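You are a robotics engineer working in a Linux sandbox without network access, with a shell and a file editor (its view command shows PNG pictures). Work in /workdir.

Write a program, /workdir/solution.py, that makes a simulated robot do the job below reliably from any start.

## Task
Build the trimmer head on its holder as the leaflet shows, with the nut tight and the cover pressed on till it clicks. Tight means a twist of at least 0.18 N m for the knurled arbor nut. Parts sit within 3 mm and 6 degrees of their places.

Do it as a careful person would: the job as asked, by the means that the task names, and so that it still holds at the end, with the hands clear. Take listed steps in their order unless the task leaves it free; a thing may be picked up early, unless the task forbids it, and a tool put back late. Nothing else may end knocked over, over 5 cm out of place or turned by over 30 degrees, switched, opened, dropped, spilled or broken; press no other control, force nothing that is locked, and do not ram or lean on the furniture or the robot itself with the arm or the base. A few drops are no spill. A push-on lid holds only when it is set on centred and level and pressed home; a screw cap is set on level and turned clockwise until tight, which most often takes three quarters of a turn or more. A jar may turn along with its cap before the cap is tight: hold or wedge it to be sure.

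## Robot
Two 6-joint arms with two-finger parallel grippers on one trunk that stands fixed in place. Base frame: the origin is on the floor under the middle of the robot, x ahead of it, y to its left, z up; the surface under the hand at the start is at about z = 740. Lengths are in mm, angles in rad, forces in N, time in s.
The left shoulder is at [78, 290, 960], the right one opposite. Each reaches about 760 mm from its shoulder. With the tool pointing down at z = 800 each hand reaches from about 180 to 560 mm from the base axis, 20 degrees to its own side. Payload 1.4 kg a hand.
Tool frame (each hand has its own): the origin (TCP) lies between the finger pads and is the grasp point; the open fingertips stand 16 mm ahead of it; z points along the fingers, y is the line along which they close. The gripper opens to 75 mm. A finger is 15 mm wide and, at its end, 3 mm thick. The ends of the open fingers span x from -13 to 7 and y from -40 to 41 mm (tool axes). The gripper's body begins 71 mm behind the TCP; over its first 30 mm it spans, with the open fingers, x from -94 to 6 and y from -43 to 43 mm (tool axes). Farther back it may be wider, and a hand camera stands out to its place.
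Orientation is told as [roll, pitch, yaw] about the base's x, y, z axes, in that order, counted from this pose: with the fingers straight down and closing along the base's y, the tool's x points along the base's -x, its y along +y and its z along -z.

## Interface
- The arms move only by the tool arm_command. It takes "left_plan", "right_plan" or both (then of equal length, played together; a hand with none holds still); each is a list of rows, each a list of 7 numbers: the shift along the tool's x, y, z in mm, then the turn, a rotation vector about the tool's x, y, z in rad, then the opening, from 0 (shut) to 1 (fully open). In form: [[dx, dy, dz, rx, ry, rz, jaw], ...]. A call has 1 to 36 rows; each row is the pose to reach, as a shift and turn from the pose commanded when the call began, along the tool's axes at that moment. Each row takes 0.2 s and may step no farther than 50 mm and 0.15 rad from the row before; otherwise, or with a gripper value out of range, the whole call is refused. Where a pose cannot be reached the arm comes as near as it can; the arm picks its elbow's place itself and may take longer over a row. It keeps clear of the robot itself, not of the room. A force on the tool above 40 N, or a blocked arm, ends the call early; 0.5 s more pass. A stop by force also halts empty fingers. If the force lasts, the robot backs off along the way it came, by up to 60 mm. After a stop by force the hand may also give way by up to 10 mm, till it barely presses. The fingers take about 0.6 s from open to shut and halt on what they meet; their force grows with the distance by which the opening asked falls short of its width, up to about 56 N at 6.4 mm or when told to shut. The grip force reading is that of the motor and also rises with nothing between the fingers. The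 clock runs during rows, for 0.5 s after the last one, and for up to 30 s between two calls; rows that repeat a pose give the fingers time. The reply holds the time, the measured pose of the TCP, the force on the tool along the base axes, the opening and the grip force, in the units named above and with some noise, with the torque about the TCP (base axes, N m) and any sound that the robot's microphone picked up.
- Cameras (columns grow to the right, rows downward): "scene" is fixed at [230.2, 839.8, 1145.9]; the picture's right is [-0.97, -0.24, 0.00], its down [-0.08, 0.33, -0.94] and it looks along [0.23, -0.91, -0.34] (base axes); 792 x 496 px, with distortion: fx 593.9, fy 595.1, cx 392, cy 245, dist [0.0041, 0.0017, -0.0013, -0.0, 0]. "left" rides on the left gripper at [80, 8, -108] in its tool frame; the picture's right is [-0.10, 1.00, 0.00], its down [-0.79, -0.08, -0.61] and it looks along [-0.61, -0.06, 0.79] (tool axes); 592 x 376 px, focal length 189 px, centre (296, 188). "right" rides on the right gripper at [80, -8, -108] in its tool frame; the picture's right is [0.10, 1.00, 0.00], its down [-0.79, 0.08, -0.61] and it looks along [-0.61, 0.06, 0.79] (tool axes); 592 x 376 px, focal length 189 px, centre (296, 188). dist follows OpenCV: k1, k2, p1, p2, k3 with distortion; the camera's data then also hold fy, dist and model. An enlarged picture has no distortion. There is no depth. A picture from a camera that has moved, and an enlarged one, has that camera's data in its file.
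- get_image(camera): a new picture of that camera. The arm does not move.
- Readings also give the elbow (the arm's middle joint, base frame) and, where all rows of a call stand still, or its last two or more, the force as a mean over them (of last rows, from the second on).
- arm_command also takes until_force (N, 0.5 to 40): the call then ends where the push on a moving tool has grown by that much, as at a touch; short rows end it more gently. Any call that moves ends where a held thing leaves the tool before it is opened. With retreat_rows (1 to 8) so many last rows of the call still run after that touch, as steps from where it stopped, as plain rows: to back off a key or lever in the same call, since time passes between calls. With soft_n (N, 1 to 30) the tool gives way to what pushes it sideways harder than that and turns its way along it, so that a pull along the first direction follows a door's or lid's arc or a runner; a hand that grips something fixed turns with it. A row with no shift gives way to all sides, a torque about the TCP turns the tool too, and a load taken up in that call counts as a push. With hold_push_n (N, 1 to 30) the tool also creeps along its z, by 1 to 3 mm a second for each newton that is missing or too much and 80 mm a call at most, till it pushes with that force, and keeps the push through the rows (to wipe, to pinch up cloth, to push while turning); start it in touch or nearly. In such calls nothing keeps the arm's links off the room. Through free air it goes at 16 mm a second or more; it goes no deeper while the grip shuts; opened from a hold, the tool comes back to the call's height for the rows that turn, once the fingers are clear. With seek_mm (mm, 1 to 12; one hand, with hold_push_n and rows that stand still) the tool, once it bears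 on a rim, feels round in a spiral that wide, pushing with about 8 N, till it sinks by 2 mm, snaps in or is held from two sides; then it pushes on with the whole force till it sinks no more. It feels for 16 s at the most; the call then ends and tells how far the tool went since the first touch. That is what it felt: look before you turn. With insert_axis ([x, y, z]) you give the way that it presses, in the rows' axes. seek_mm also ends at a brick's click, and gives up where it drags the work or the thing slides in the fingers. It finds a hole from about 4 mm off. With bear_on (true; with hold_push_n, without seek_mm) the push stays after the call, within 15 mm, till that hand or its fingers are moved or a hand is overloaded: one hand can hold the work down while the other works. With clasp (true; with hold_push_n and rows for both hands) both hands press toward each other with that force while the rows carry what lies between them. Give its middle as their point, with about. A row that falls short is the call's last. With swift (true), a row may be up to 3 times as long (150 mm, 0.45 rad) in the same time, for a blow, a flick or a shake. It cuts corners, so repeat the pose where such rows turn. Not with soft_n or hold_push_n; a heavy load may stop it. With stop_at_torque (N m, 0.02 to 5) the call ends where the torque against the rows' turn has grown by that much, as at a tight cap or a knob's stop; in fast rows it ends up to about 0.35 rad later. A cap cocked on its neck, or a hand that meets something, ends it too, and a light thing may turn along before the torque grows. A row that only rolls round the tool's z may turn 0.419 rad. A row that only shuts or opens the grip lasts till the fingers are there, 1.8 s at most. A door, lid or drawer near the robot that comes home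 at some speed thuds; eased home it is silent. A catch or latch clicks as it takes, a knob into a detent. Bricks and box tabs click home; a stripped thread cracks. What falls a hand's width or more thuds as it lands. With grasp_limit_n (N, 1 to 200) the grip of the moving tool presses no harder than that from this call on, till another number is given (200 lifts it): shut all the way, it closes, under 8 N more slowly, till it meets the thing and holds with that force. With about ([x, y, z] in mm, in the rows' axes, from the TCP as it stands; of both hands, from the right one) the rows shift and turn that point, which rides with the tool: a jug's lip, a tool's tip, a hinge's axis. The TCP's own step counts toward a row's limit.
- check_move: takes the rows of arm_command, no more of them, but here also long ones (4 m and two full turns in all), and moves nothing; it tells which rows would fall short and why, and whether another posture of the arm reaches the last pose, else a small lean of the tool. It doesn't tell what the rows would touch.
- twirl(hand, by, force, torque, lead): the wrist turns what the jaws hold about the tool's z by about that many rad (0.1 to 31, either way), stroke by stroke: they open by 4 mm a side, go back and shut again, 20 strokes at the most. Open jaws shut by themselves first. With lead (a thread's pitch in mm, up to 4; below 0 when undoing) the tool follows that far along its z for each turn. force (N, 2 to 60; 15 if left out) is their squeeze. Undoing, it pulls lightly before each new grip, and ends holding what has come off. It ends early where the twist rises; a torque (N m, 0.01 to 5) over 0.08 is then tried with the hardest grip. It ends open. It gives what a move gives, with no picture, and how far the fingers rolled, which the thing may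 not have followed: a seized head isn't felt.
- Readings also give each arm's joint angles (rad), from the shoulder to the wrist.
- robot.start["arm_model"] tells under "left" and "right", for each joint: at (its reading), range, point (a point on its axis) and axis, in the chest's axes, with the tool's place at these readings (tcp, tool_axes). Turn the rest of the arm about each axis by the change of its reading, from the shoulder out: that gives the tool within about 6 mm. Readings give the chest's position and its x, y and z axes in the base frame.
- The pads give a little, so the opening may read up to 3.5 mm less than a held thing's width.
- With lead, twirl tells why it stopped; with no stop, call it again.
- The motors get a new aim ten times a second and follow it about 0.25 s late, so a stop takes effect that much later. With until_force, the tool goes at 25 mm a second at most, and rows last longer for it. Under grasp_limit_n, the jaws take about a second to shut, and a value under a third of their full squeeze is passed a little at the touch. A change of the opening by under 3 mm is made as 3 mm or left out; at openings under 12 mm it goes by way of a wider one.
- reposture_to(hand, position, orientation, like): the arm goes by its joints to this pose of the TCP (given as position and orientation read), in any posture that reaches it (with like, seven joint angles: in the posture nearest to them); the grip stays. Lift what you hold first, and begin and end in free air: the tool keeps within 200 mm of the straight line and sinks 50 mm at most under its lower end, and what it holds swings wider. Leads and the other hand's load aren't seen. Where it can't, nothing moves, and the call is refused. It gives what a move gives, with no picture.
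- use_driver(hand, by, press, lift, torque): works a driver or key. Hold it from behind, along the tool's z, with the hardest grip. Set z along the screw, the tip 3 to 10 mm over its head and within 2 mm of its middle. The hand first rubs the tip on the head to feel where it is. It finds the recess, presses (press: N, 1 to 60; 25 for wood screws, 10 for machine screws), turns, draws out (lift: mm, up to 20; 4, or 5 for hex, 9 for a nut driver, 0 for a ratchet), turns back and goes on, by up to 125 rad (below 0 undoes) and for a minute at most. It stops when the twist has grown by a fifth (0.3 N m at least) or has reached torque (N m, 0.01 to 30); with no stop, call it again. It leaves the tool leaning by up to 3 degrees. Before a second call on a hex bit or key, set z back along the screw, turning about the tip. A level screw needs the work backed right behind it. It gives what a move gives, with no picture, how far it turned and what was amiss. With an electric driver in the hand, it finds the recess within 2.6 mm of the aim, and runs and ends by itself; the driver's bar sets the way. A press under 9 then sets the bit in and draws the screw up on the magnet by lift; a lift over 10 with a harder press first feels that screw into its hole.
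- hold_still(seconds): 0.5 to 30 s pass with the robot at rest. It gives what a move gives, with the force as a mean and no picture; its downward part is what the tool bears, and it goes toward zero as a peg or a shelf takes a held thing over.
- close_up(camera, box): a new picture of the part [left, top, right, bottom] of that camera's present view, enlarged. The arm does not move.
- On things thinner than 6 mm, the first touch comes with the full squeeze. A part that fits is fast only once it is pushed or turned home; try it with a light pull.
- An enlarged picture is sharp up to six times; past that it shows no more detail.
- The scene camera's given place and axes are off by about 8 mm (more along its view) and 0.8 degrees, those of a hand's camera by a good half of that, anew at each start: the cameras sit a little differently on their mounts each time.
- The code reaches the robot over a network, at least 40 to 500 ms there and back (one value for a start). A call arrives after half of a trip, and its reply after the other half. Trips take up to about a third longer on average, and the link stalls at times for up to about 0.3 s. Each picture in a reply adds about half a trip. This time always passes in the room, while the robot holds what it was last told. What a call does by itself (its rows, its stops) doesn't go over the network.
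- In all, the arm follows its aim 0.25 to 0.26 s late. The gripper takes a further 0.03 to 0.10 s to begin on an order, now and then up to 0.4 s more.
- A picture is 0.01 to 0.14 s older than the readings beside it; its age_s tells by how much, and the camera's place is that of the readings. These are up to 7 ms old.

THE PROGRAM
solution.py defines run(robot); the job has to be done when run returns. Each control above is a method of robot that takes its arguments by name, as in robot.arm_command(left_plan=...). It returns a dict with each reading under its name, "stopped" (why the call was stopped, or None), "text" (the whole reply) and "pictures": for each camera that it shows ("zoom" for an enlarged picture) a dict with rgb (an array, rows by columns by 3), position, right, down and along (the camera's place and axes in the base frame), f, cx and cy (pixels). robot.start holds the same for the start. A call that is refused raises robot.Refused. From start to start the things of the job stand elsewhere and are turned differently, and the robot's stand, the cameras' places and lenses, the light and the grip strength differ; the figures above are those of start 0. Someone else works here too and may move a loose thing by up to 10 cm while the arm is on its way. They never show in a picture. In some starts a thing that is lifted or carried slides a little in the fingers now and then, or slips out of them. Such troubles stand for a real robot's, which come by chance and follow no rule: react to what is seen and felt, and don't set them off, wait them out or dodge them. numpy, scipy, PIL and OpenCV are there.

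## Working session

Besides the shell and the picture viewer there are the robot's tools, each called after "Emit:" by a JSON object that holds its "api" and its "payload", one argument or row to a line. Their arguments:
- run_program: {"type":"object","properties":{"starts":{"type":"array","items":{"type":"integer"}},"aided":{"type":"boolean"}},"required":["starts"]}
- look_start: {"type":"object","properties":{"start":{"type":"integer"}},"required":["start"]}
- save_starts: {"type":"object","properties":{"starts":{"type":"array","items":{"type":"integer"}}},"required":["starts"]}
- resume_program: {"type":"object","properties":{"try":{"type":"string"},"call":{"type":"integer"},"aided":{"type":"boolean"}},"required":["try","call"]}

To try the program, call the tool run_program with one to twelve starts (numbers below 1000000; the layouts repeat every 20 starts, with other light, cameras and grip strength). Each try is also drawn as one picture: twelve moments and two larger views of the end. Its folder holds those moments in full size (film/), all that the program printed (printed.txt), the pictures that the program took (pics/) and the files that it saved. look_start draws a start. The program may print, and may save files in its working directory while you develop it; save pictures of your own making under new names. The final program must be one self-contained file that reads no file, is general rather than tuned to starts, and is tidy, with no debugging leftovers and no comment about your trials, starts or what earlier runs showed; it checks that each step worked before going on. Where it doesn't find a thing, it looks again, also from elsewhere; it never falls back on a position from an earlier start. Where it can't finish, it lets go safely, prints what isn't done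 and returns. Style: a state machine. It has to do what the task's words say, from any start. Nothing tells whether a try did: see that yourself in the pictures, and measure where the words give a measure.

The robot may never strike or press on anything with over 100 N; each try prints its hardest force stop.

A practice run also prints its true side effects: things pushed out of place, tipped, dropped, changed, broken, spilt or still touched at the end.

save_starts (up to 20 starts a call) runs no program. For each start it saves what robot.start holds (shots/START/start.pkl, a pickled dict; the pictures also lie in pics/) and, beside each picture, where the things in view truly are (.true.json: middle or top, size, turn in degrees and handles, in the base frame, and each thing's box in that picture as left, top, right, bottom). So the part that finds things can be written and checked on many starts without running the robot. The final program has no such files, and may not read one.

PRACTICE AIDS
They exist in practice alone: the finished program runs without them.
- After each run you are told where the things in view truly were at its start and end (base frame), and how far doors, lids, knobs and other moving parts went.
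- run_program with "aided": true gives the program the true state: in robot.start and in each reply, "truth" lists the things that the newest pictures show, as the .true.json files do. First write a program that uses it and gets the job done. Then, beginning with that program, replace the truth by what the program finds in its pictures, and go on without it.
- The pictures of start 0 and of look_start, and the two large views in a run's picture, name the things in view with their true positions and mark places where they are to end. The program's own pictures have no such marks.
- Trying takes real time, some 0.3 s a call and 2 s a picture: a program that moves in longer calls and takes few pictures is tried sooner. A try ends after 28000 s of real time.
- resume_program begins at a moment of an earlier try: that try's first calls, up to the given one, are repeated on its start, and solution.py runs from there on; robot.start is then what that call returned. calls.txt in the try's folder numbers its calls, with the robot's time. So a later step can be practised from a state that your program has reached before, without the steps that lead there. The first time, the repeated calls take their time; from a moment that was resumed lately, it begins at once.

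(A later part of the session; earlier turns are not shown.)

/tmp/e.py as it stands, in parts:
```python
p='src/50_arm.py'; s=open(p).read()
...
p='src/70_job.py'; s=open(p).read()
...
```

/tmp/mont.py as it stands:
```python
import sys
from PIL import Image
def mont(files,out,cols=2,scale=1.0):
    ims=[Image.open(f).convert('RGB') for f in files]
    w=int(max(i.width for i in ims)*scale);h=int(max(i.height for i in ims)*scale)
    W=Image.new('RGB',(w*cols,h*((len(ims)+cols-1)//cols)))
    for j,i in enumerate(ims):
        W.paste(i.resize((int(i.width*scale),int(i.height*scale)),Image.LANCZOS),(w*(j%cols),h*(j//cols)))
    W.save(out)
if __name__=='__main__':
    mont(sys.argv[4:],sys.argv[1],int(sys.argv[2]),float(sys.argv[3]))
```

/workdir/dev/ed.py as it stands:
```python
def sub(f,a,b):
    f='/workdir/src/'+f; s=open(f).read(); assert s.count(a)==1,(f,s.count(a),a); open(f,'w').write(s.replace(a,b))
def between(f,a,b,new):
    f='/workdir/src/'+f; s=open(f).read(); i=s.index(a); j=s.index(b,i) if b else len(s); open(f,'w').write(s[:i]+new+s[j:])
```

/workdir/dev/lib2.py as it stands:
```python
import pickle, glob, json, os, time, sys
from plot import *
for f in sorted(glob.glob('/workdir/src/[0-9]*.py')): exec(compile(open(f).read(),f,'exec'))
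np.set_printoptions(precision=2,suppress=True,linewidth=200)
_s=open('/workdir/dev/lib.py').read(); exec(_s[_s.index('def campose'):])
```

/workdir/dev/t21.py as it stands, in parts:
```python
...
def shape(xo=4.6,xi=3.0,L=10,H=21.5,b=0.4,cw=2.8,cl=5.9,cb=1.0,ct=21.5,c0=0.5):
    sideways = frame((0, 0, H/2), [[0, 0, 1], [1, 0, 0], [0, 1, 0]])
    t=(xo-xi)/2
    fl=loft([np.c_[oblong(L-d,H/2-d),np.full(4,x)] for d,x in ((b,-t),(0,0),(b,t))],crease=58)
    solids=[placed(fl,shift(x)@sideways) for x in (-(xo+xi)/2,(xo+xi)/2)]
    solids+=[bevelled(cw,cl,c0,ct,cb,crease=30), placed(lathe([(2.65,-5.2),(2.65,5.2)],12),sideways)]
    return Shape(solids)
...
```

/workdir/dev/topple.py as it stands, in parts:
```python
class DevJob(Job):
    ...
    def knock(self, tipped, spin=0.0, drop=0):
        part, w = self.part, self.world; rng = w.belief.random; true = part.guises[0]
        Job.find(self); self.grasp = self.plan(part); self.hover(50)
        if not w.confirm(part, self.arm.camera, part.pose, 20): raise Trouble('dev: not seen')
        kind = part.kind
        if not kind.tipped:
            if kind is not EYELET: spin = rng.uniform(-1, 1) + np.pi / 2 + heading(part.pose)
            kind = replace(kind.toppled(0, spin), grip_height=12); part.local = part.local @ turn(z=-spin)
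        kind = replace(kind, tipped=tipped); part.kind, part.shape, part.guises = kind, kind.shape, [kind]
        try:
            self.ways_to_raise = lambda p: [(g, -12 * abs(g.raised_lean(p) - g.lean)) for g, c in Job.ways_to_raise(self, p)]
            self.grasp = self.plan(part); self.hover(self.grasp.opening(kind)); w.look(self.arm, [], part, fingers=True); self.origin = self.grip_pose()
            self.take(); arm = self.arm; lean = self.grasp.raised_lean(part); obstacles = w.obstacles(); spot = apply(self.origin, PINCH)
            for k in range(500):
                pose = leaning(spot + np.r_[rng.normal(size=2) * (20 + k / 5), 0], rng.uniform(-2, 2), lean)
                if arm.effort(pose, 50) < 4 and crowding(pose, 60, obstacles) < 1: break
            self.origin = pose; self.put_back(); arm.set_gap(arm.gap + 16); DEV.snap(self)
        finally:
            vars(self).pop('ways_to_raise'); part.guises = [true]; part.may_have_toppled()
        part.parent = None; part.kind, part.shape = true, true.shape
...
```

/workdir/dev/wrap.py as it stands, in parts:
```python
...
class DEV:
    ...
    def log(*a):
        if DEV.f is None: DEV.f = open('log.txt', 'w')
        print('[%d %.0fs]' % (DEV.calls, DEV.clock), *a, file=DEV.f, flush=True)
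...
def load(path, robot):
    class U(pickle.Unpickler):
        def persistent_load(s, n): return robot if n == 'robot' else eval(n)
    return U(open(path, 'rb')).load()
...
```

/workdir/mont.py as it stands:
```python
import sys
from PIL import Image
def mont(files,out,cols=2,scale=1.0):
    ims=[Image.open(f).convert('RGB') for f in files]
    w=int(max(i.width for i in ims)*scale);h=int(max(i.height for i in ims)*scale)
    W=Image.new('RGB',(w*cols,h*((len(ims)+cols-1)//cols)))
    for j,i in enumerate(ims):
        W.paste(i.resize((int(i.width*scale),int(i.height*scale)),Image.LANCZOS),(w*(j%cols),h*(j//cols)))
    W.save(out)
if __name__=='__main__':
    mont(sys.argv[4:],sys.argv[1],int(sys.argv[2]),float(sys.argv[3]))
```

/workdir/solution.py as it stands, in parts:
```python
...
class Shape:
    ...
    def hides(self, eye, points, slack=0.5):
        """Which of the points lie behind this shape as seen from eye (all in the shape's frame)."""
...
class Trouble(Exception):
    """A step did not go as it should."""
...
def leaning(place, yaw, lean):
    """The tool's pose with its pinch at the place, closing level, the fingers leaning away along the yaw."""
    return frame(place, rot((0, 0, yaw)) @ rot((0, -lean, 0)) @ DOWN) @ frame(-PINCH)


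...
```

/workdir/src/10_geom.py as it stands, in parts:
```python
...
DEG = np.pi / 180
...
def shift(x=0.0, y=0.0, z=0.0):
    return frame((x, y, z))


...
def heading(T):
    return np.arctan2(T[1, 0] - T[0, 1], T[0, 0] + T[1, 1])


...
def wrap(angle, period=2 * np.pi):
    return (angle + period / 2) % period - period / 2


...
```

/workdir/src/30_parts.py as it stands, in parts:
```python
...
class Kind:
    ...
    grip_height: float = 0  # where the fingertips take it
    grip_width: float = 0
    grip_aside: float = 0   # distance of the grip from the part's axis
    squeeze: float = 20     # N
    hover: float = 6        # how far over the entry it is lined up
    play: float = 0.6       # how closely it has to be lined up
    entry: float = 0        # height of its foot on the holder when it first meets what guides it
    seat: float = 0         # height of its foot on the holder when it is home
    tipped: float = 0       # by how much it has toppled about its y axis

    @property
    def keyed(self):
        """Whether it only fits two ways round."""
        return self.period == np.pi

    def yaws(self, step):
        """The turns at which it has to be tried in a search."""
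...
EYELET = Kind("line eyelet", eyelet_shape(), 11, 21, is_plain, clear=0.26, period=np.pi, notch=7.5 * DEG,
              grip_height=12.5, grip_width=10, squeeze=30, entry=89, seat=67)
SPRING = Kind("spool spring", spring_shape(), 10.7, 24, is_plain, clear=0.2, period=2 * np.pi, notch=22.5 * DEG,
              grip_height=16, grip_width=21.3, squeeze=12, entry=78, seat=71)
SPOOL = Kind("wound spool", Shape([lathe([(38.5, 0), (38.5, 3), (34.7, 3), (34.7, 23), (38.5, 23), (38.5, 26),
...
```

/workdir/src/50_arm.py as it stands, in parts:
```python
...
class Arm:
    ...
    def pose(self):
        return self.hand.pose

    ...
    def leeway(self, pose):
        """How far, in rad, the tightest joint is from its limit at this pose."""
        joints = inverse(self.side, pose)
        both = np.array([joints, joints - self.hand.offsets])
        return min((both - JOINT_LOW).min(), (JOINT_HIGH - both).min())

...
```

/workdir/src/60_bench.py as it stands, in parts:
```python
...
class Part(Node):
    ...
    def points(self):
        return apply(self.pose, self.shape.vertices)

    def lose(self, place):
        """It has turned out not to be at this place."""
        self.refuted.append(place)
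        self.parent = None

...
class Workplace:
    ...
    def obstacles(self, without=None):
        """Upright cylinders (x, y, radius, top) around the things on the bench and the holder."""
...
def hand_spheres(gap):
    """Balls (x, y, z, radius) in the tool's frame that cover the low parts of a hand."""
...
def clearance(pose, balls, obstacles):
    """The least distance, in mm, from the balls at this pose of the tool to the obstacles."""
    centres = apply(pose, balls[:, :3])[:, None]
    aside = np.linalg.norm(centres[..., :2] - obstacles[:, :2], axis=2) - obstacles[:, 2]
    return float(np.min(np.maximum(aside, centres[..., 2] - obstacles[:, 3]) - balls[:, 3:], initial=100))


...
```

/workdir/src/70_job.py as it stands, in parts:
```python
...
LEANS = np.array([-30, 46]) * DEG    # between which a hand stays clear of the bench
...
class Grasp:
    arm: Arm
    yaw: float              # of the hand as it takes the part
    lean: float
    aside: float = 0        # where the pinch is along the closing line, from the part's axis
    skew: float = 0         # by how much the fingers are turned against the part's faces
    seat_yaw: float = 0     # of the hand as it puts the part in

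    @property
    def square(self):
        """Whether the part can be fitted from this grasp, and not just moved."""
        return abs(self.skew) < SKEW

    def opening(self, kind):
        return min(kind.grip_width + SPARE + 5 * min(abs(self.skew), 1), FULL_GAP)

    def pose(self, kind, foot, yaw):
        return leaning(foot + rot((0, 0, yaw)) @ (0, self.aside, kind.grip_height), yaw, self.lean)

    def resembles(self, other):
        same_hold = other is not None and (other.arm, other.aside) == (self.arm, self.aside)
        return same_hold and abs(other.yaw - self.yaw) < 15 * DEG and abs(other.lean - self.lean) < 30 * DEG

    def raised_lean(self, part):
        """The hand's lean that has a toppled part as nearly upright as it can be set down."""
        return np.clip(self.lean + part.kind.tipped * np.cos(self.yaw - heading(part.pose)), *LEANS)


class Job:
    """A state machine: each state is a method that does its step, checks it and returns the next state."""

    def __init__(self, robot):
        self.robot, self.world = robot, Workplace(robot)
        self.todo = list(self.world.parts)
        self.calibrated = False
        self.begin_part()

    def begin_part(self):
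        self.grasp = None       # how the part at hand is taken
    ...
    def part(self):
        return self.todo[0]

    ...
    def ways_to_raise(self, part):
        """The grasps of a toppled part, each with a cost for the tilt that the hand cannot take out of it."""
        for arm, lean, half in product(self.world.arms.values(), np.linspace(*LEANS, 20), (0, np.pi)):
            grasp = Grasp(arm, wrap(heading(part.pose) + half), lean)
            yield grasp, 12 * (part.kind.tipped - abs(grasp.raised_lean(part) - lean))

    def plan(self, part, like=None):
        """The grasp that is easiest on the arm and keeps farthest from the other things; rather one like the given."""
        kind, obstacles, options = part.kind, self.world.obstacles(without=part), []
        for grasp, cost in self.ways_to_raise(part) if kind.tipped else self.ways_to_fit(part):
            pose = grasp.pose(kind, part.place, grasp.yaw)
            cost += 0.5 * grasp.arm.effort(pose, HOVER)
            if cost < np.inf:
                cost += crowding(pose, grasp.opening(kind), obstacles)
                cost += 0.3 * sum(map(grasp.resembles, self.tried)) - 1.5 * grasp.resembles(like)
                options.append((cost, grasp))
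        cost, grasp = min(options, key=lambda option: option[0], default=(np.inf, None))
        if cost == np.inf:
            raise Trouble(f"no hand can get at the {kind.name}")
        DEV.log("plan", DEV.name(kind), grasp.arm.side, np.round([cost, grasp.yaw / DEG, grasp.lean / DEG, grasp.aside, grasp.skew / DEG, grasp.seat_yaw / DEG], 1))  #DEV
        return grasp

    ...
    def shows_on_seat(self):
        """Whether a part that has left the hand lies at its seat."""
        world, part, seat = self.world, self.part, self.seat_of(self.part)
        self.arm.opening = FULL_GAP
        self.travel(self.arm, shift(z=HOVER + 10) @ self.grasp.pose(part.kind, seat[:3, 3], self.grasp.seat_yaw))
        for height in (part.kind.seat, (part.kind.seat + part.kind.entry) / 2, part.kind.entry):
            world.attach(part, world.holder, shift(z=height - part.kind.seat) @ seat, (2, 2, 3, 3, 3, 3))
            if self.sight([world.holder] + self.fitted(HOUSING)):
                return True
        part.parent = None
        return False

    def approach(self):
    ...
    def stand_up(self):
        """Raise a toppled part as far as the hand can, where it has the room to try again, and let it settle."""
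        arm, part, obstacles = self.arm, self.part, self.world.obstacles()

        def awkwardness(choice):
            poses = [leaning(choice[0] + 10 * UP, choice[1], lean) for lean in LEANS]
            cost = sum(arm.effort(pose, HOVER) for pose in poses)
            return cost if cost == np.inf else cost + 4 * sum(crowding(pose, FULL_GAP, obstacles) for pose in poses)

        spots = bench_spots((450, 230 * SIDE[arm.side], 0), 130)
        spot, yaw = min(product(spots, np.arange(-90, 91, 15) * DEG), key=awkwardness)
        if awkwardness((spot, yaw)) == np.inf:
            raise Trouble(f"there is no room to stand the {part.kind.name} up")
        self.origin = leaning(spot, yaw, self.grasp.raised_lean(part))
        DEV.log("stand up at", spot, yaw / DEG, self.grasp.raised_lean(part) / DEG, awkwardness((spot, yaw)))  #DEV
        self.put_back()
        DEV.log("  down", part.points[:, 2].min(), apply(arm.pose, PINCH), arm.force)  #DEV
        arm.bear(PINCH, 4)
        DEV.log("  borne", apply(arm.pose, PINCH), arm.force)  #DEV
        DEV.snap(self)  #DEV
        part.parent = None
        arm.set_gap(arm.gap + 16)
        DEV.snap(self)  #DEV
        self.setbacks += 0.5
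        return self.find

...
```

```bash
cd /workdir && for s in 401 402; do echo "#### $s"; sed -n '/KNOCK /,$p' runs/041_start$s/log.txt | grep -v "guess\|candidates\|settle\|spool\|== \|^\[[0-9 s]*\] $" | awk '/no hand can/{n++} n<1' | cut -c1-170; done
```

```text
#### 401
[33 117s] KNOCK (1.57, 0)
[33 117s] plan arbor nut left [  1.8 -54.   34.    0.    0.  -30. ]
[36 123s]   v018 confirmed arbor nut 107 l:nut 51
[36 123s] plan arbor nut/90/23 right [-11.9  40.2  46.    0.    0.    0. ]
[43 137s]   v019 0/1 r:nut 47 | s:nut 43,f 42,f 52
[46 148s] grip error [-0.2  0.1  1.2 -0.  -0.1 -0.2] [-1.9  0.   0. ]
[48 151s] gap 26.4 [-1.28 -0.29  0.48]
[51 152s]   v020 0/1 r:nut 69 | s:nut 51
[51 152s] in hand [-0.3 -0.6 -1.3 -0.   0.1  0.5] 26.4
[58 164s]   v021 snap
[58 164s] KNOCKED
[58 164s] KNOCK (-1.0, 0)
[66 172s]   v022 confirmed arbor nut/90/27 83 s:nut 50
[66 172s]   v023 confirmed arbor nut/135/30 45 s:nut 48
[68 172s]   v025 confirmed line eyelet 101 s:eyel 39
[69 172s]   v026 confirmed line eyelet 80 s:eyel 38
[69 172s] plan arbor nut/90/27 right [  4.1 101.7 -30.    0.    0.    0. ]
[72 263s]   v027 confirmed arbor nut/90/27 73 r:nut 62
[72 263s] plan arbor nut/-56/27 right [ -9.2 102.1  26.    0.    0.    0. ]
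[77 270s]   v028 0/1 r:nut 52 | s:nut 45,f 72,f 40
[80 281s] grip error [ 0.9 -0.3  0.6 -0.  -0.  -0.1] [0.6 0.1 0. ]
[82 284s] gap 25.9 [-0.26  0.06  0.21]
[85 285s]   v029 0/1 r:nut 70 | s:nut 51
[85 285s] in hand [ 0.1  0.1 -0.6 -0.4  0.2  0.8] 25.9
[92 296s]   v030 snap
[92 296s] KNOCKED
[100 304s]   v031 confirmed arbor nut/90/27 19 s:nut 27
[100 304s]   v032 confirmed arbor nut/135/30 75 s:nut 47
[102 304s]   v034 confirmed line eyelet 105 s:eyel 40
[103 304s]   v035 confirmed line eyelet 82 s:eyel 40
[103 304s] plan arbor nut/135/30 right [ 13.6  87.3 -30.    0.    0.    0. ]
[106 384s]   v036 confirmed arbor nut/135/30 100 r:nut 60
[108 384s]   v037 0/1 r:nut 57 | s:nut 9
[108 384s] plan arbor nut/135/30 right [ 12.1  89.3 -30.    0.    0.    0. ]
[111 388s]   v038 0/1 r:nut 56 | s:nut 13
[113 394s] grip error [-0.1  0.5 -0.9  0.   0.1  0.2] [-1.6 -0.8 -0.3]
[115 397s] gap 25.9 [-0.57 -0.58  0.3 ]
[118 399s]   v039 0/1 r:nut 65
[118 399s] in hand [ 0.   0.5 -1.  -0.2 -0.1  0. ] 25.9
[118 399s] stand up at [ 330. -210.  740.] 75.0 46.0 5.5367620341984125
[122 408s]   down 751.4314280989676 [ 325.09 -210.56  754.77] [-0.46 -0.01  0.41]
[123 411s]   borne [ 322.33 -214.    751.72] [-0.18 -0.51  3.56]
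[125 411s]   v040 snap
[128 412s]   v041 snap
[136 420s]   v042 confirmed arbor nut/90/27 91 s:nut 52
[136 420s]   v043 confirmed arbor nut/135/30 46 s:nut 42
[138 420s]   v045 confirmed line eyelet 101 s:eyel 39
[139 420s]   v046 confirmed line eyelet 82 s:eyel 40
[139 420s] plan arbor nut/90/27 right [  3.7  73.8 -30.    0.    0.    0. ]
[142 500s]   v047 confirmed arbor nut/90/27 74 r:nut 61
[144 500s]   v048 0/1 r:nut 63 | s:nut 53,f 78
[144 500s] plan arbor nut/90/27 right [  2.2  73.9 -30.    0.    0.    0. ]
[147 504s]   v049 0/1 r:nut 61 | s:nut 52,f 77
[149 510s] grip error [-0.2  0.3  0.2  0.   0.2  0. ] [0.7 0.2 0. ]
[151 513s] gap 25.9 [-0.03 -0.03  0.05]
[154 515s]   v050 0/1 r:nut 68 | s:nut 71
[154 515s] in hand [-0.   0.2 -0.9 -0.3  0.2  0.1] 25.9
[154 515s] stand up at [ 330. -210.  740.] 75.0 46.0 5.556112298587662
[158 525s]   down 752.2669519520801 [ 326.77 -209.88  755.92] [-1.43 -0.56  4.26]
[159 527s]   borne [ 326.86 -210.71  755.81] [0.41 0.12 3.77]
[161 527s]   v051 snap
[164 529s]   v052 snap
[172 536s]   v053 confirmed arbor nut 77 s:nut 48
[172 536s]   v054 confirmed arbor nut/90/27 25 s:nut 34
[172 536s]   v055 confirmed arbor nut/135/30 23 s:nut 34
[174 536s]   v057 confirmed line eyelet 100 s:eyel 38
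[175 536s]   v058 confirmed line eyelet 80 s:eyel 38
[175 536s] plan arbor nut left [  1.6 -54.   34.    0.    0.  -30. ]
[178 619s]   v059 confirmed arbor nut 92 l:nut 53
[178 619s]   v060 confirmed arbor nut/90/27 32 l:nut 31
[178 619s]   v061 confirmed arbor nut/135/30 19 l:nut 28
[180 619s]   v062 0/1 l:nut 51 | s:nut 45,f 48,f 78
[180 619s] plan arbor nut left [  0.1 -54.   34.    0.    0.  -30. ]
[183 624s]   v063 0/1 l:nut 50 | s:nut 46,f 47,f 78
[183 624s] STANDS arbor nut 1.0
[183 624s] KNOCK (1.57, 0)
[183 624s] plan line eyelet left [  2.5 -11.3  34.    0.    0.   -0.8]
[187 631s]   v064 confirmed line eyelet 94 l:eyel 46
[187 631s] plan line eyelet/90/21 left [ -12.  -101.9   46.     0.     0.     0. ]
[192 640s]   v065 0/1 l:eyel 38 | s:eyel 40,f 51,f 54
[194 647s] grip error [-0.2 -0.5 -0.3 -0.   0.1 -0.2] [ 0.  -0.5 -0.6]
[196 650s] gap 19.5 [ 0.14 -0.22  0.1 ]
[199 651s]   v066 0/1 l:eyel 50 | s:eyel 45
[199 651s] in hand [-0.3  0.3 -0.1  2.9 -0.6 -0.1] 19.5
[206 662s]   v067 snap
[206 662s] KNOCKED
[215 670s]   v069 confirmed line eyelet/90/10 84 s:eyel 42
[216 670s]   v070 confirmed line eyelet 77 s:eyel 36
[216 670s] plan line eyelet/90/10 left [  8.6 -87.8  34.    0.    0.    0. ]
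[219 734s]   v071 confirmed line eyelet/90/10 93 l:eyel 43
[221 734s]   v072 0/1 l:eyel 43 | s:eyel 40,f 67,f 40
[221 734s] plan line eyelet/90/10 left [  6.9 -86.8  34.    0.    0.    0. ]
[224 741s]   v073 0/1 l:eyel 43 | s:eyel 39,f 66,f 41
[226 747s] grip error [-0.1  1.1  0.8  0.1 -0.   0.2] [ 0.5  0.8 -0.2]
[228 750s] gap 19.2 [0.61 0.24 0.22]
[231 752s]   v074 0/1 l:eyel 44 | s:eyel 37
[231 752s] in hand [-0.1 -0.6 -0.8 -0.4  0.6 -0.6] 19.2
[231 752s] stand up at [330. 150. 740.] -59.99999999999999 -29.999999999999996 12.572440403007674
[235 761s]   down 748.1988806696734 [330.61 148.82 754.45] [-0.45  0.73  2.89]
[236 763s]   borne [330.54 148.39 754.04] [-0.68  0.39  4.05]
[238 763s]   v075 snap
[241 765s]   v076 snap
[250 773s]   v078 confirmed line eyelet 78 s:eyel 36
[251 773s]   v079 confirmed line eyelet/90/10 39 s:eyel 26
#### 402
[32 113s] KNOCK (1.57, 0)
[32 113s] plan arbor nut right [ 1.5 30.  31.   0.   0.  30. ]
[37 126s]   v018 confirmed arbor nut 96 r:nut 47
[37 126s] plan arbor nut/90/23 right [-15.4  52.2  46.    0.    0.    0. ]
[42 131s]   v019 0/1 r:nut 42 | s:nut 44,f 38,f 60
[44 138s] grip error [ 0.4 -1.1 -1.1 -0.3  0.  -0.2] [ 0.2  0.3 -1.1]
[46 142s] gap 26.4 [ 0.02 -0.22  0.  ]
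[49 143s]   v020 0/1 r:nut 65 | s:nut 57
[49 143s] in hand [ 0.3 -0.  -0.9  0.3 -0.2  0.1] 26.4
[51 151s]   reply: ['stopped in row 22 (right hand): the held thing left the tool; the commanded pose is now the measured one']
[51 151s] SETBACK stopped in row 22 (right hand): the held thing left the tool; the commanded pose is now the measured one
[58 159s]   v021 confirmed arbor nut 76 s:nut 47
[58 159s]   v022 confirmed arbor nut/90/27 14 s:nut 25
[58 159s]   v023 confirmed arbor nut/135/30 25 s:nut 33
[60 159s]   v025 confirmed line eyelet 62 s:eyel 43
[61 159s]   v026 confirmed line eyelet 69 s:eyel 41
[61 159s] plan arbor nut right [ 1.4 72.  31.   0.   0.  30. ]
[64 244s]   v027 confirmed arbor nut 93 r:nut 47
[64 244s]   v028 confirmed arbor nut/90/27 29 r:nut 25
[64 244s]   v029 confirmed arbor nut/135/30 21 r:nut 28
[66 244s]   v030 0/1 r:nut 45 | s:nut 45,f 67,f 59
[66 244s] plan arbor nut right [-0.1 72.  31.   0.   0.  30. ]
[69 250s]   v031 0/1 r:nut 43 | s:nut 46,f 71,f 70
[69 250s] STANDS arbor nut 1
[69 250s] KNOCK (1.57, 0)
[69 250s] plan line eyelet left [  2.5 -10.4  34.    0.    0.    0.5]
[75 265s]   v032 confirmed line eyelet 94 l:eyel 39
[75 265s] plan line eyelet/90/21 left [ -12.9 -100.    46.     0.     0.     0. ]
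[80 274s]   v033 0/1 l:eyel 36 | s:eyel 43,f 68,f 60
[86 297s] grip error [-0.3  0.2 -0.7  0.  -0.1  0.1] [ 0.9 -0.4 -1. ]
[88 300s] gap 19.5 [ 4.45 -0.2   1.54]
[91 302s]   v034 0/1 l:eyel 42 | s:eyel 61
[91 302s] in hand [-0.3 -1.4 -2.4  1.5  0.7 -1. ] 19.5
[99 318s]   v035 snap
[99 318s] KNOCKED
[108 328s]   v037 confirmed line eyelet/90/10 36 s:eyel 29
[109 328s]   v038 confirmed line eyelet 68 s:eyel 40
```

```bash
cd /workdir && d=runs/041_start401; python mont.py /tmp/m.png 2 0.7 $d/v040.jpg $d/v041.jpg $d/v051.jpg $d/v052.jpg $d/v073.jpg $d/v074.jpg $d/v075.jpg $d/v076.jpg; cat > dev/t63.py <<'E'
exec(open('/workdir/dev/replay.py').read()); exec(open('/workdir/dev/topple.py').read())
for s in (401,402):
    d='/workdir/runs/041_start%d'%s
    n=next(int(l[1:].split()[0]) for l in open(d+'/log.txt') if 'no hand can' in l)
    job=load(d+'/s%03d.pkl'%n,None)[0]; p=job.part; print(s,p.place,heading(p.pose)/DEG,job.world.bench.pose[2,3]); obs=job.world.obstacles(without=p)
    for arm in job.world.arms.values():
        for half in (0,np.pi):
            gs=[Grasp(arm,wrap(heading(p.pose)+half),l*DEG) for l in range(-30,47,10)]
            print(arm.side,round(gs[0].yaw/DEG),['%.2f/%d'%(min(arm.leeway(shift(z=z)@g.pose(p.kind,p.place,g.yaw)) for z in (0,50)),clearance(g.pose(p.kind,p.place,g.yaw),hand_spheres(42),obs)) for g in gs])
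E
python dev/t63.py
```

```text
401 [505.31  51.85 740.  ] 178.91150973608535 739.7674915263566
left 179 ['-0.62/-3', '-0.62/-3', '-0.63/-2', '-0.66/-2', '-0.70/-2', '-0.74/-3', '-0.80/-8', '-0.86/-13']
left -1 ['-0.42/-12', '-0.29/-13', '-0.17/-15', '-0.11/-16', '0.37/-12', '0.73/-6', '1.04/-3', '1.12/-4']
right 179 ['-0.36/-3', '-0.35/-3', '-0.37/-2', '-0.40/-2', '-0.45/-2', '-0.51/-3', '-0.58/-8', '-0.65/-13']
right -1 ['-0.34/-12', '-0.22/-13', '-0.10/-15', '-0.10/-16', '-0.10/-12', '-0.10/-6', '0.58/-3', '0.89/-4']
402 [505.11  73.35 740.  ] 179.5856752118657 739.2049726892001
left 180 ['-0.60/-3', '-0.60/-3', '-0.61/-2', '-0.64/-2', '-0.67/-2', '-0.72/-3', '-0.77/-3', '-0.83/-5']
left 0 ['-0.45/-9', '-0.33/-5', '-0.20/-6', '-0.18/-5', '0.41/-2', '0.74/-3', '1.04/-3', '1.14/-4']
right 180 ['-0.34/-3', '-0.34/-3', '-0.35/-2', '-0.39/-2', '-0.43/-2', '-0.49/-3', '-0.56/-3', '-0.64/-5']
right 0 ['-0.34/-9', '-0.22/-5', '-0.10/-6', '-0.10/-5', '-0.10/-2', '-0.10/-3', '0.39/-3', '0.76/-4']
```

View /tmp/m.png

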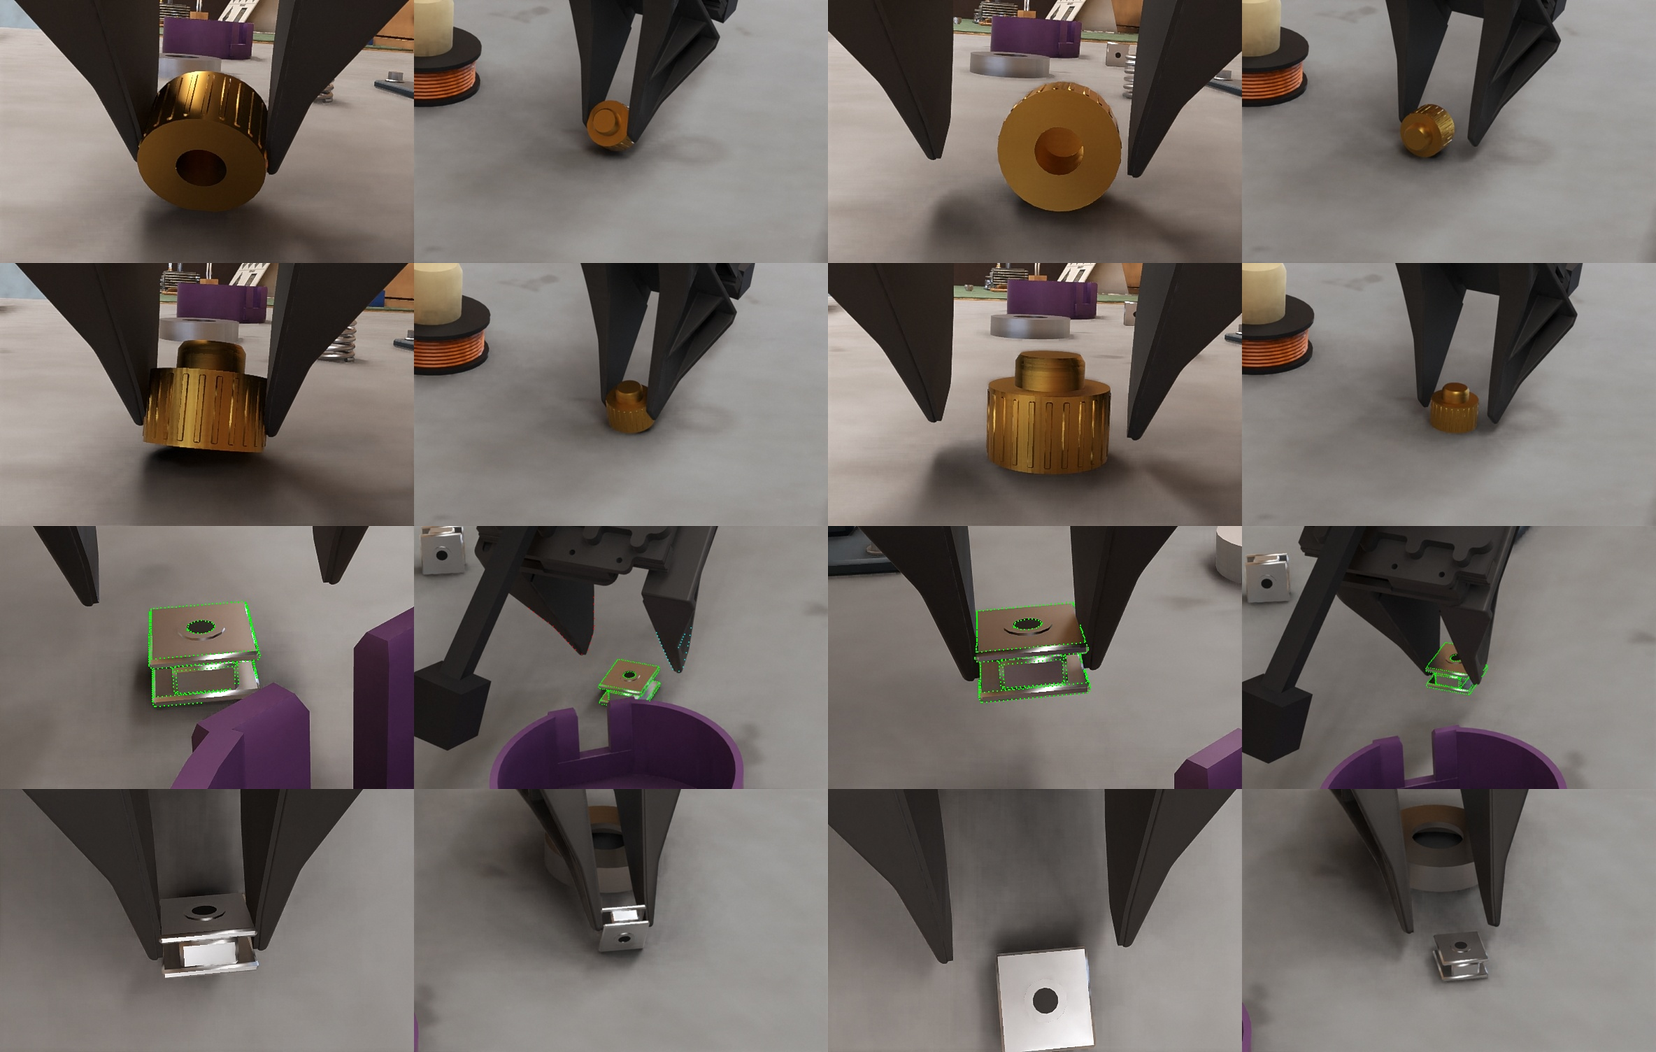

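```bash
cd /workdir && grep "candidates line eyelet/" runs/041_start40[12]/log.txt | cut -c10-200; PYTHONPATH=dev python - <<'E'
from ed import *
sub('30_parts.py','''    tipped: float = 0  ''','''    ends: int = 1           # on how many of its ends it may stand
    tipped: float = 0  ''')
sub('30_parts.py','squeeze=30, entry=89, seat=67)','squeeze=30, entry=89, seat=67, ends=2)')
sub('30_parts.py','squeeze=12, entry=78, seat=71)','squeeze=12, entry=78, seat=71, ends=2)')
sub('60_bench.py','''            return True
        if any(other.shape.hides(''','''            return True
        if any(np.hypot(*(pose[:2, 3] - (x, y))) < radius + 4 for x, y, radius, _ in self.obstacles()):
            return False
        if any(other.shape.hides(''')
sub('70_job.py','''as it puts the part in

''','''as it puts the part in
    end_lean: float = 0     # of the hand when it has raised a toppled part

''')
between('70_job.py','''
    def raised_lean''','''

class Job''','')
between('70_job.py','''        for arm, lean, half in product(self.world.arms.values(), np.linspace''','    def plan(self','''        tilts = part.kind.tipped - np.pi * np.arange(part.kind.ends)
        for arm, lean, half, tipped in product(self.world.arms.values(), np.linspace(*LEANS, 20), (0, np.pi), tilts):
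            end_lean = np.clip(lean + tipped * np.cos(half), *LEANS)
            grasp = Grasp(arm, wrap(heading(part.pose) + half), lean, end_lean=end_lean)
            yield grasp, 12 * (abs(tipped) - abs(end_lean - lean))

''')
sub('70_job.py','leaning(spot, yaw, self.grasp.raised_lean(part))','leaning(spot, yaw, self.grasp.end_lean)')
sub('70_job.py','self.grasp.raised_lean(part) / DEG','self.grasp.end_lean / DEG')
sub('70_job.py','''        if cost == np.inf:
            raise Trouble(f"no hand''','''        if cost == np.inf:
            part.lose(part.place)
            raise Trouble(f"no hand''')
sub('70_job.py','part.points[:, 2].min(), apply','apply')
s=open('dev/topple.py').read()
s=s.replace("g.raised_lean(p)","g.end_lean").replace("self.grasp.raised_lean(part)","self.grasp.end_lean")
open('dev/topple.py','w').write(s)
E
cat > tbuild.sh <<'E'
#!/bin/bash
cd /workdir; ./build.sh && (cat dev/topple.py; echo "QUICK=$1") >> solution.py && python -m py_compile solution.py
E
chmod +x tbuild.sh; ./tbuild.sh True
```

```text
start401/log.txt:[214 670s] candidates line eyelet/90/10 scene [(0.19, [458.0, 202.0]), (0.15, [501.0, 60.0]), (0.14, [306.0, -238.0]), (0.13, [590.0, 58.0]), (0.13, [382.0, 240.0])]
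start401/log.txt:[214 670s] candidates line eyelet/90/20 scene [(0.08, [420.0, -213.0]), (0.07, [420.0, -214.0]), (0.07, [498.0, 88.0]), (0.06, [543.0, 87.0]), (0.06, [717.0, 180.0])]
start401/log.txt:[250 773s] candidates line eyelet/90/10 scene [(0.15, [501.0, 58.0]), (0.14, [324.0, 160.0]), (0.13, [306.0, -238.0]), (0.12, [382.0, 240.0]), (0.09, [501.0, 60.0])]
start401/log.txt:[250 773s] candidates line eyelet/90/20 scene [(0.1, [322.0, 166.0]), (0.08, [422.0, -212.0]), (0.07, [420.0, -214.0]), (0.07, [496.0, 88.0]), (0.06, [561.0, 86.0])]
start402/log.txt:[105 328s] candidates line eyelet/90/10 scene [(0.16, [622.0, -160.0]), (0.12, [576.0, -240.0]), (0.09, [502.0, 70.0]), (0.08, [720.0, 213.0]), (0.08, [590.0, 72.0])]
start402/log.txt:[105 328s] candidates line eyelet/90/20 scene [(0.13, [622.0, -152.0]), (0.08, [723.0, 129.0]), (0.08, [720.0, 130.0]), (0.07, [498.0, 314.0]), (0.07, [508.0, -189.0])]
```

Emit:
{"api": "run_program", "payload": {
  "starts": [401,402,403,404]
}}

```text
start 401: the program ran to its end; ended at 446 s after 170 calls; force stops 0; side effects: th eyelet0 is still touched; picture: runs/042_start401/film.png
truly, at the start (base frame, mm): guard cup middle [358.0, 84.0, 746.0], turned -53.0 degrees; spool housing middle [411.0, 304.0, 759.0], turned -51.0 degrees; line eyelet middle [471.0, 197.0, 751.0], turned -100.0 degrees; line eyelet middle [584.0, 145.0, 751.0], turned -64.0 degrees; spool spring middle [421.0, -19.0, 752.0], turned -71.0 degrees; wound spool middle [466.0, -265.0, 771.0], turned -100.0 degrees; knurled arbor nut middle [440.0, -164.0, 751.0], turned -115.0 degrees; spool cover middle [673.0, -280.0, 750.0], turned -126.0 degrees
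truly, at the end (base frame, mm): guard cup middle [358.0, 84.0, 746.0], turned -53.0 degrees; spool housing middle [411.0, 304.0, 759.0], turned -51.0 degrees; line eyelet middle [307.0, -73.0, 817.0], turned -106.0 degrees; line eyelet middle [584.0, 145.0, 751.0], turned -64.0 degrees; spool spring middle [421.0, -19.0, 752.0], turned -71.0 degrees; wound spool middle [466.0, -265.0, 771.0], turned -100.0 degrees; knurled arbor nut middle [318.0, -206.0, 751.0], turned -119.0 degrees; spool cover middle [673.0, -280.0, 750.0], turned -126.0 degrees
stands arbor nut 0.5
setback: a pose is out of reach
setback: a pose is out of reach
setback: a pose is out of reach
setback: a pose is out of reach
setback: a pose is out of reach
setback: a pose is out of reach
setback: a pose is out of reach
setback: a pose is out of reach
setback: a pose is out of reach
not done: line eyelet, line eyelet, spool spring
setback: a pose is out of reach

start 402: the program ran to its end; ended at 699 s after 220 calls; force stops 0; side effects: none; picture: runs/042_start402/film.png
truly, at the start (base frame, mm): guard cup middle [407.0, 183.0, 746.0], turned -107.0 degrees; spool housing middle [432.0, 313.0, 759.0], turned -100.0 degrees; line eyelet middle [575.0, 210.0, 751.0], turned -106.0 degrees; line eyelet middle [551.0, 107.0, 751.0], turned -101.0 degrees; spool spring middle [527.0, -137.0, 752.0], turned -84.0 degrees; wound spool middle [405.0, -234.0, 771.0], turned -83.0 degrees; knurled arbor nut middle [378.0, -30.0, 751.0], turned -106.0 degrees; spool cover middle [556.0, -314.0, 750.0], turned -99.0 degrees
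truly, at the end (base frame, mm): guard cup middle [407.0, 183.0, 746.0], turned -107.0 degrees; spool housing middle [432.0, 313.0, 759.0], turned -100.0 degrees; line eyelet middle [575.0, 210.0, 751.0], turned -106.0 degrees; line eyelet middle [330.0, 148.0, 751.0], turned -91.0 degrees; spool spring middle [527.0, -137.0, 752.0], turned -84.0 degrees; wound spool middle [405.0, -234.0, 771.0], turned -83.0 degrees; knurled arbor nut middle [378.0, -390.0, 751.0], turned 107.0 degrees; spool cover middle [556.0, -314.0, 750.0], turned -99.0 degrees
stands arbor nut 0.5
stands line eyelet 0.5
setback: the arm is not where it was sent
setback: the arm is not where it was sent
setback: the arm is not where it was sent
setback: row 1 steps farther than a row can; nothing moved
setback: row 1 steps farther than a row can; nothing moved
setback: row 1 steps farther than a row can; nothing moved
setback: row 1 steps farther than a row can; nothing moved
setback: row 1 steps farther than a row can; nothing moved
setback: row 1 steps farther than a row can; nothing moved
not done: line eyelet, spool spring
setback: row 1 steps farther than a row can; nothing moved

start 403: the program ran to its end; ended at 1041 s after 332 calls; force stops 0; side effects: none; picture: runs/042_start403/film.png
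truly, at the start (base frame, mm): guard cup middle [376.0, 86.0, 746.0], turned -98.0 degrees; spool housing middle [492.0, 307.0, 759.0], turned -92.0 degrees; line eyelet middle [481.0, 178.0, 751.0], turned -99.0 degrees; line eyelet middle [589.0, 141.0, 751.0], turned -68.0 degrees; spool spring middle [451.0, -39.0, 752.0], turned -123.0 degrees; wound spool middle [465.0, -288.0, 771.0], turned -110.0 degrees; knurled arbor nut middle [391.0, -112.0, 751.0], turned -121.0 degrees; spool cover middle [613.0, -312.0, 750.0], turned -62.0 degrees
truly, at the end (base frame, mm): 
stands arbor nut 0.5
stands line eyelet 0.5
stands line eyelet 0.5
stands spool spring 0.5
the trimmer head is built

start 404: the program ran to its end; ended at 1011 s after 289 calls; force stops 0; side effects: none; picture: runs/042_start404/film.png
truly, at the start (base frame, mm): guard cup middle [350.0, 112.0, 746.0], turned -96.0 degrees; spool housing middle [471.0, 319.0, 759.0], turned -75.0 degrees; line eyelet middle [591.0, 117.0, 751.0], turned -93.0 degrees; line eyelet middle [491.0, 94.0, 751.0], turned -112.0 degrees; spool spring middle [464.0, -71.0, 752.0], turned -58.0 degrees; wound spool middle [408.0, -275.0, 771.0], turned -109.0 degrees; knurled arbor nut middle [495.0, -195.0, 751.0], turned -126.0 degrees; spool cover middle [615.0, -232.0, 750.0], turned -93.0 degrees
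truly, at the end (base frame, mm): guard cup middle [350.0, 112.0, 746.0], turned -96.0 degrees; spool housing middle [471.0, 319.0, 759.0], turned -75.0 degrees; line eyelet middle [328.0, 274.0, 751.0], turned 14.0 degrees; line eyelet middle [491.0, 94.0, 751.0], turned -112.0 degrees; spool spring middle [468.0, 4.0, 752.0], turned -58.0 degrees; wound spool middle [408.0, -275.0, 771.0], turned -109.0 degrees; knurled arbor nut middle [333.0, 324.0, 751.0], turned 1.0 degrees; spool cover middle [615.0, -232.0, 750.0], turned -93.0 degrees
setback: the right hand does not see the holder
setback: the right hand does not see the holder
stands arbor nut 0.5
setback: no hand can get at the line eyelet
stands line eyelet 1
setback: no hand can get at the line eyelet
stands line eyelet 1.5
setback: dev: not seen
stands spool spring 1
the trimmer head is built
```

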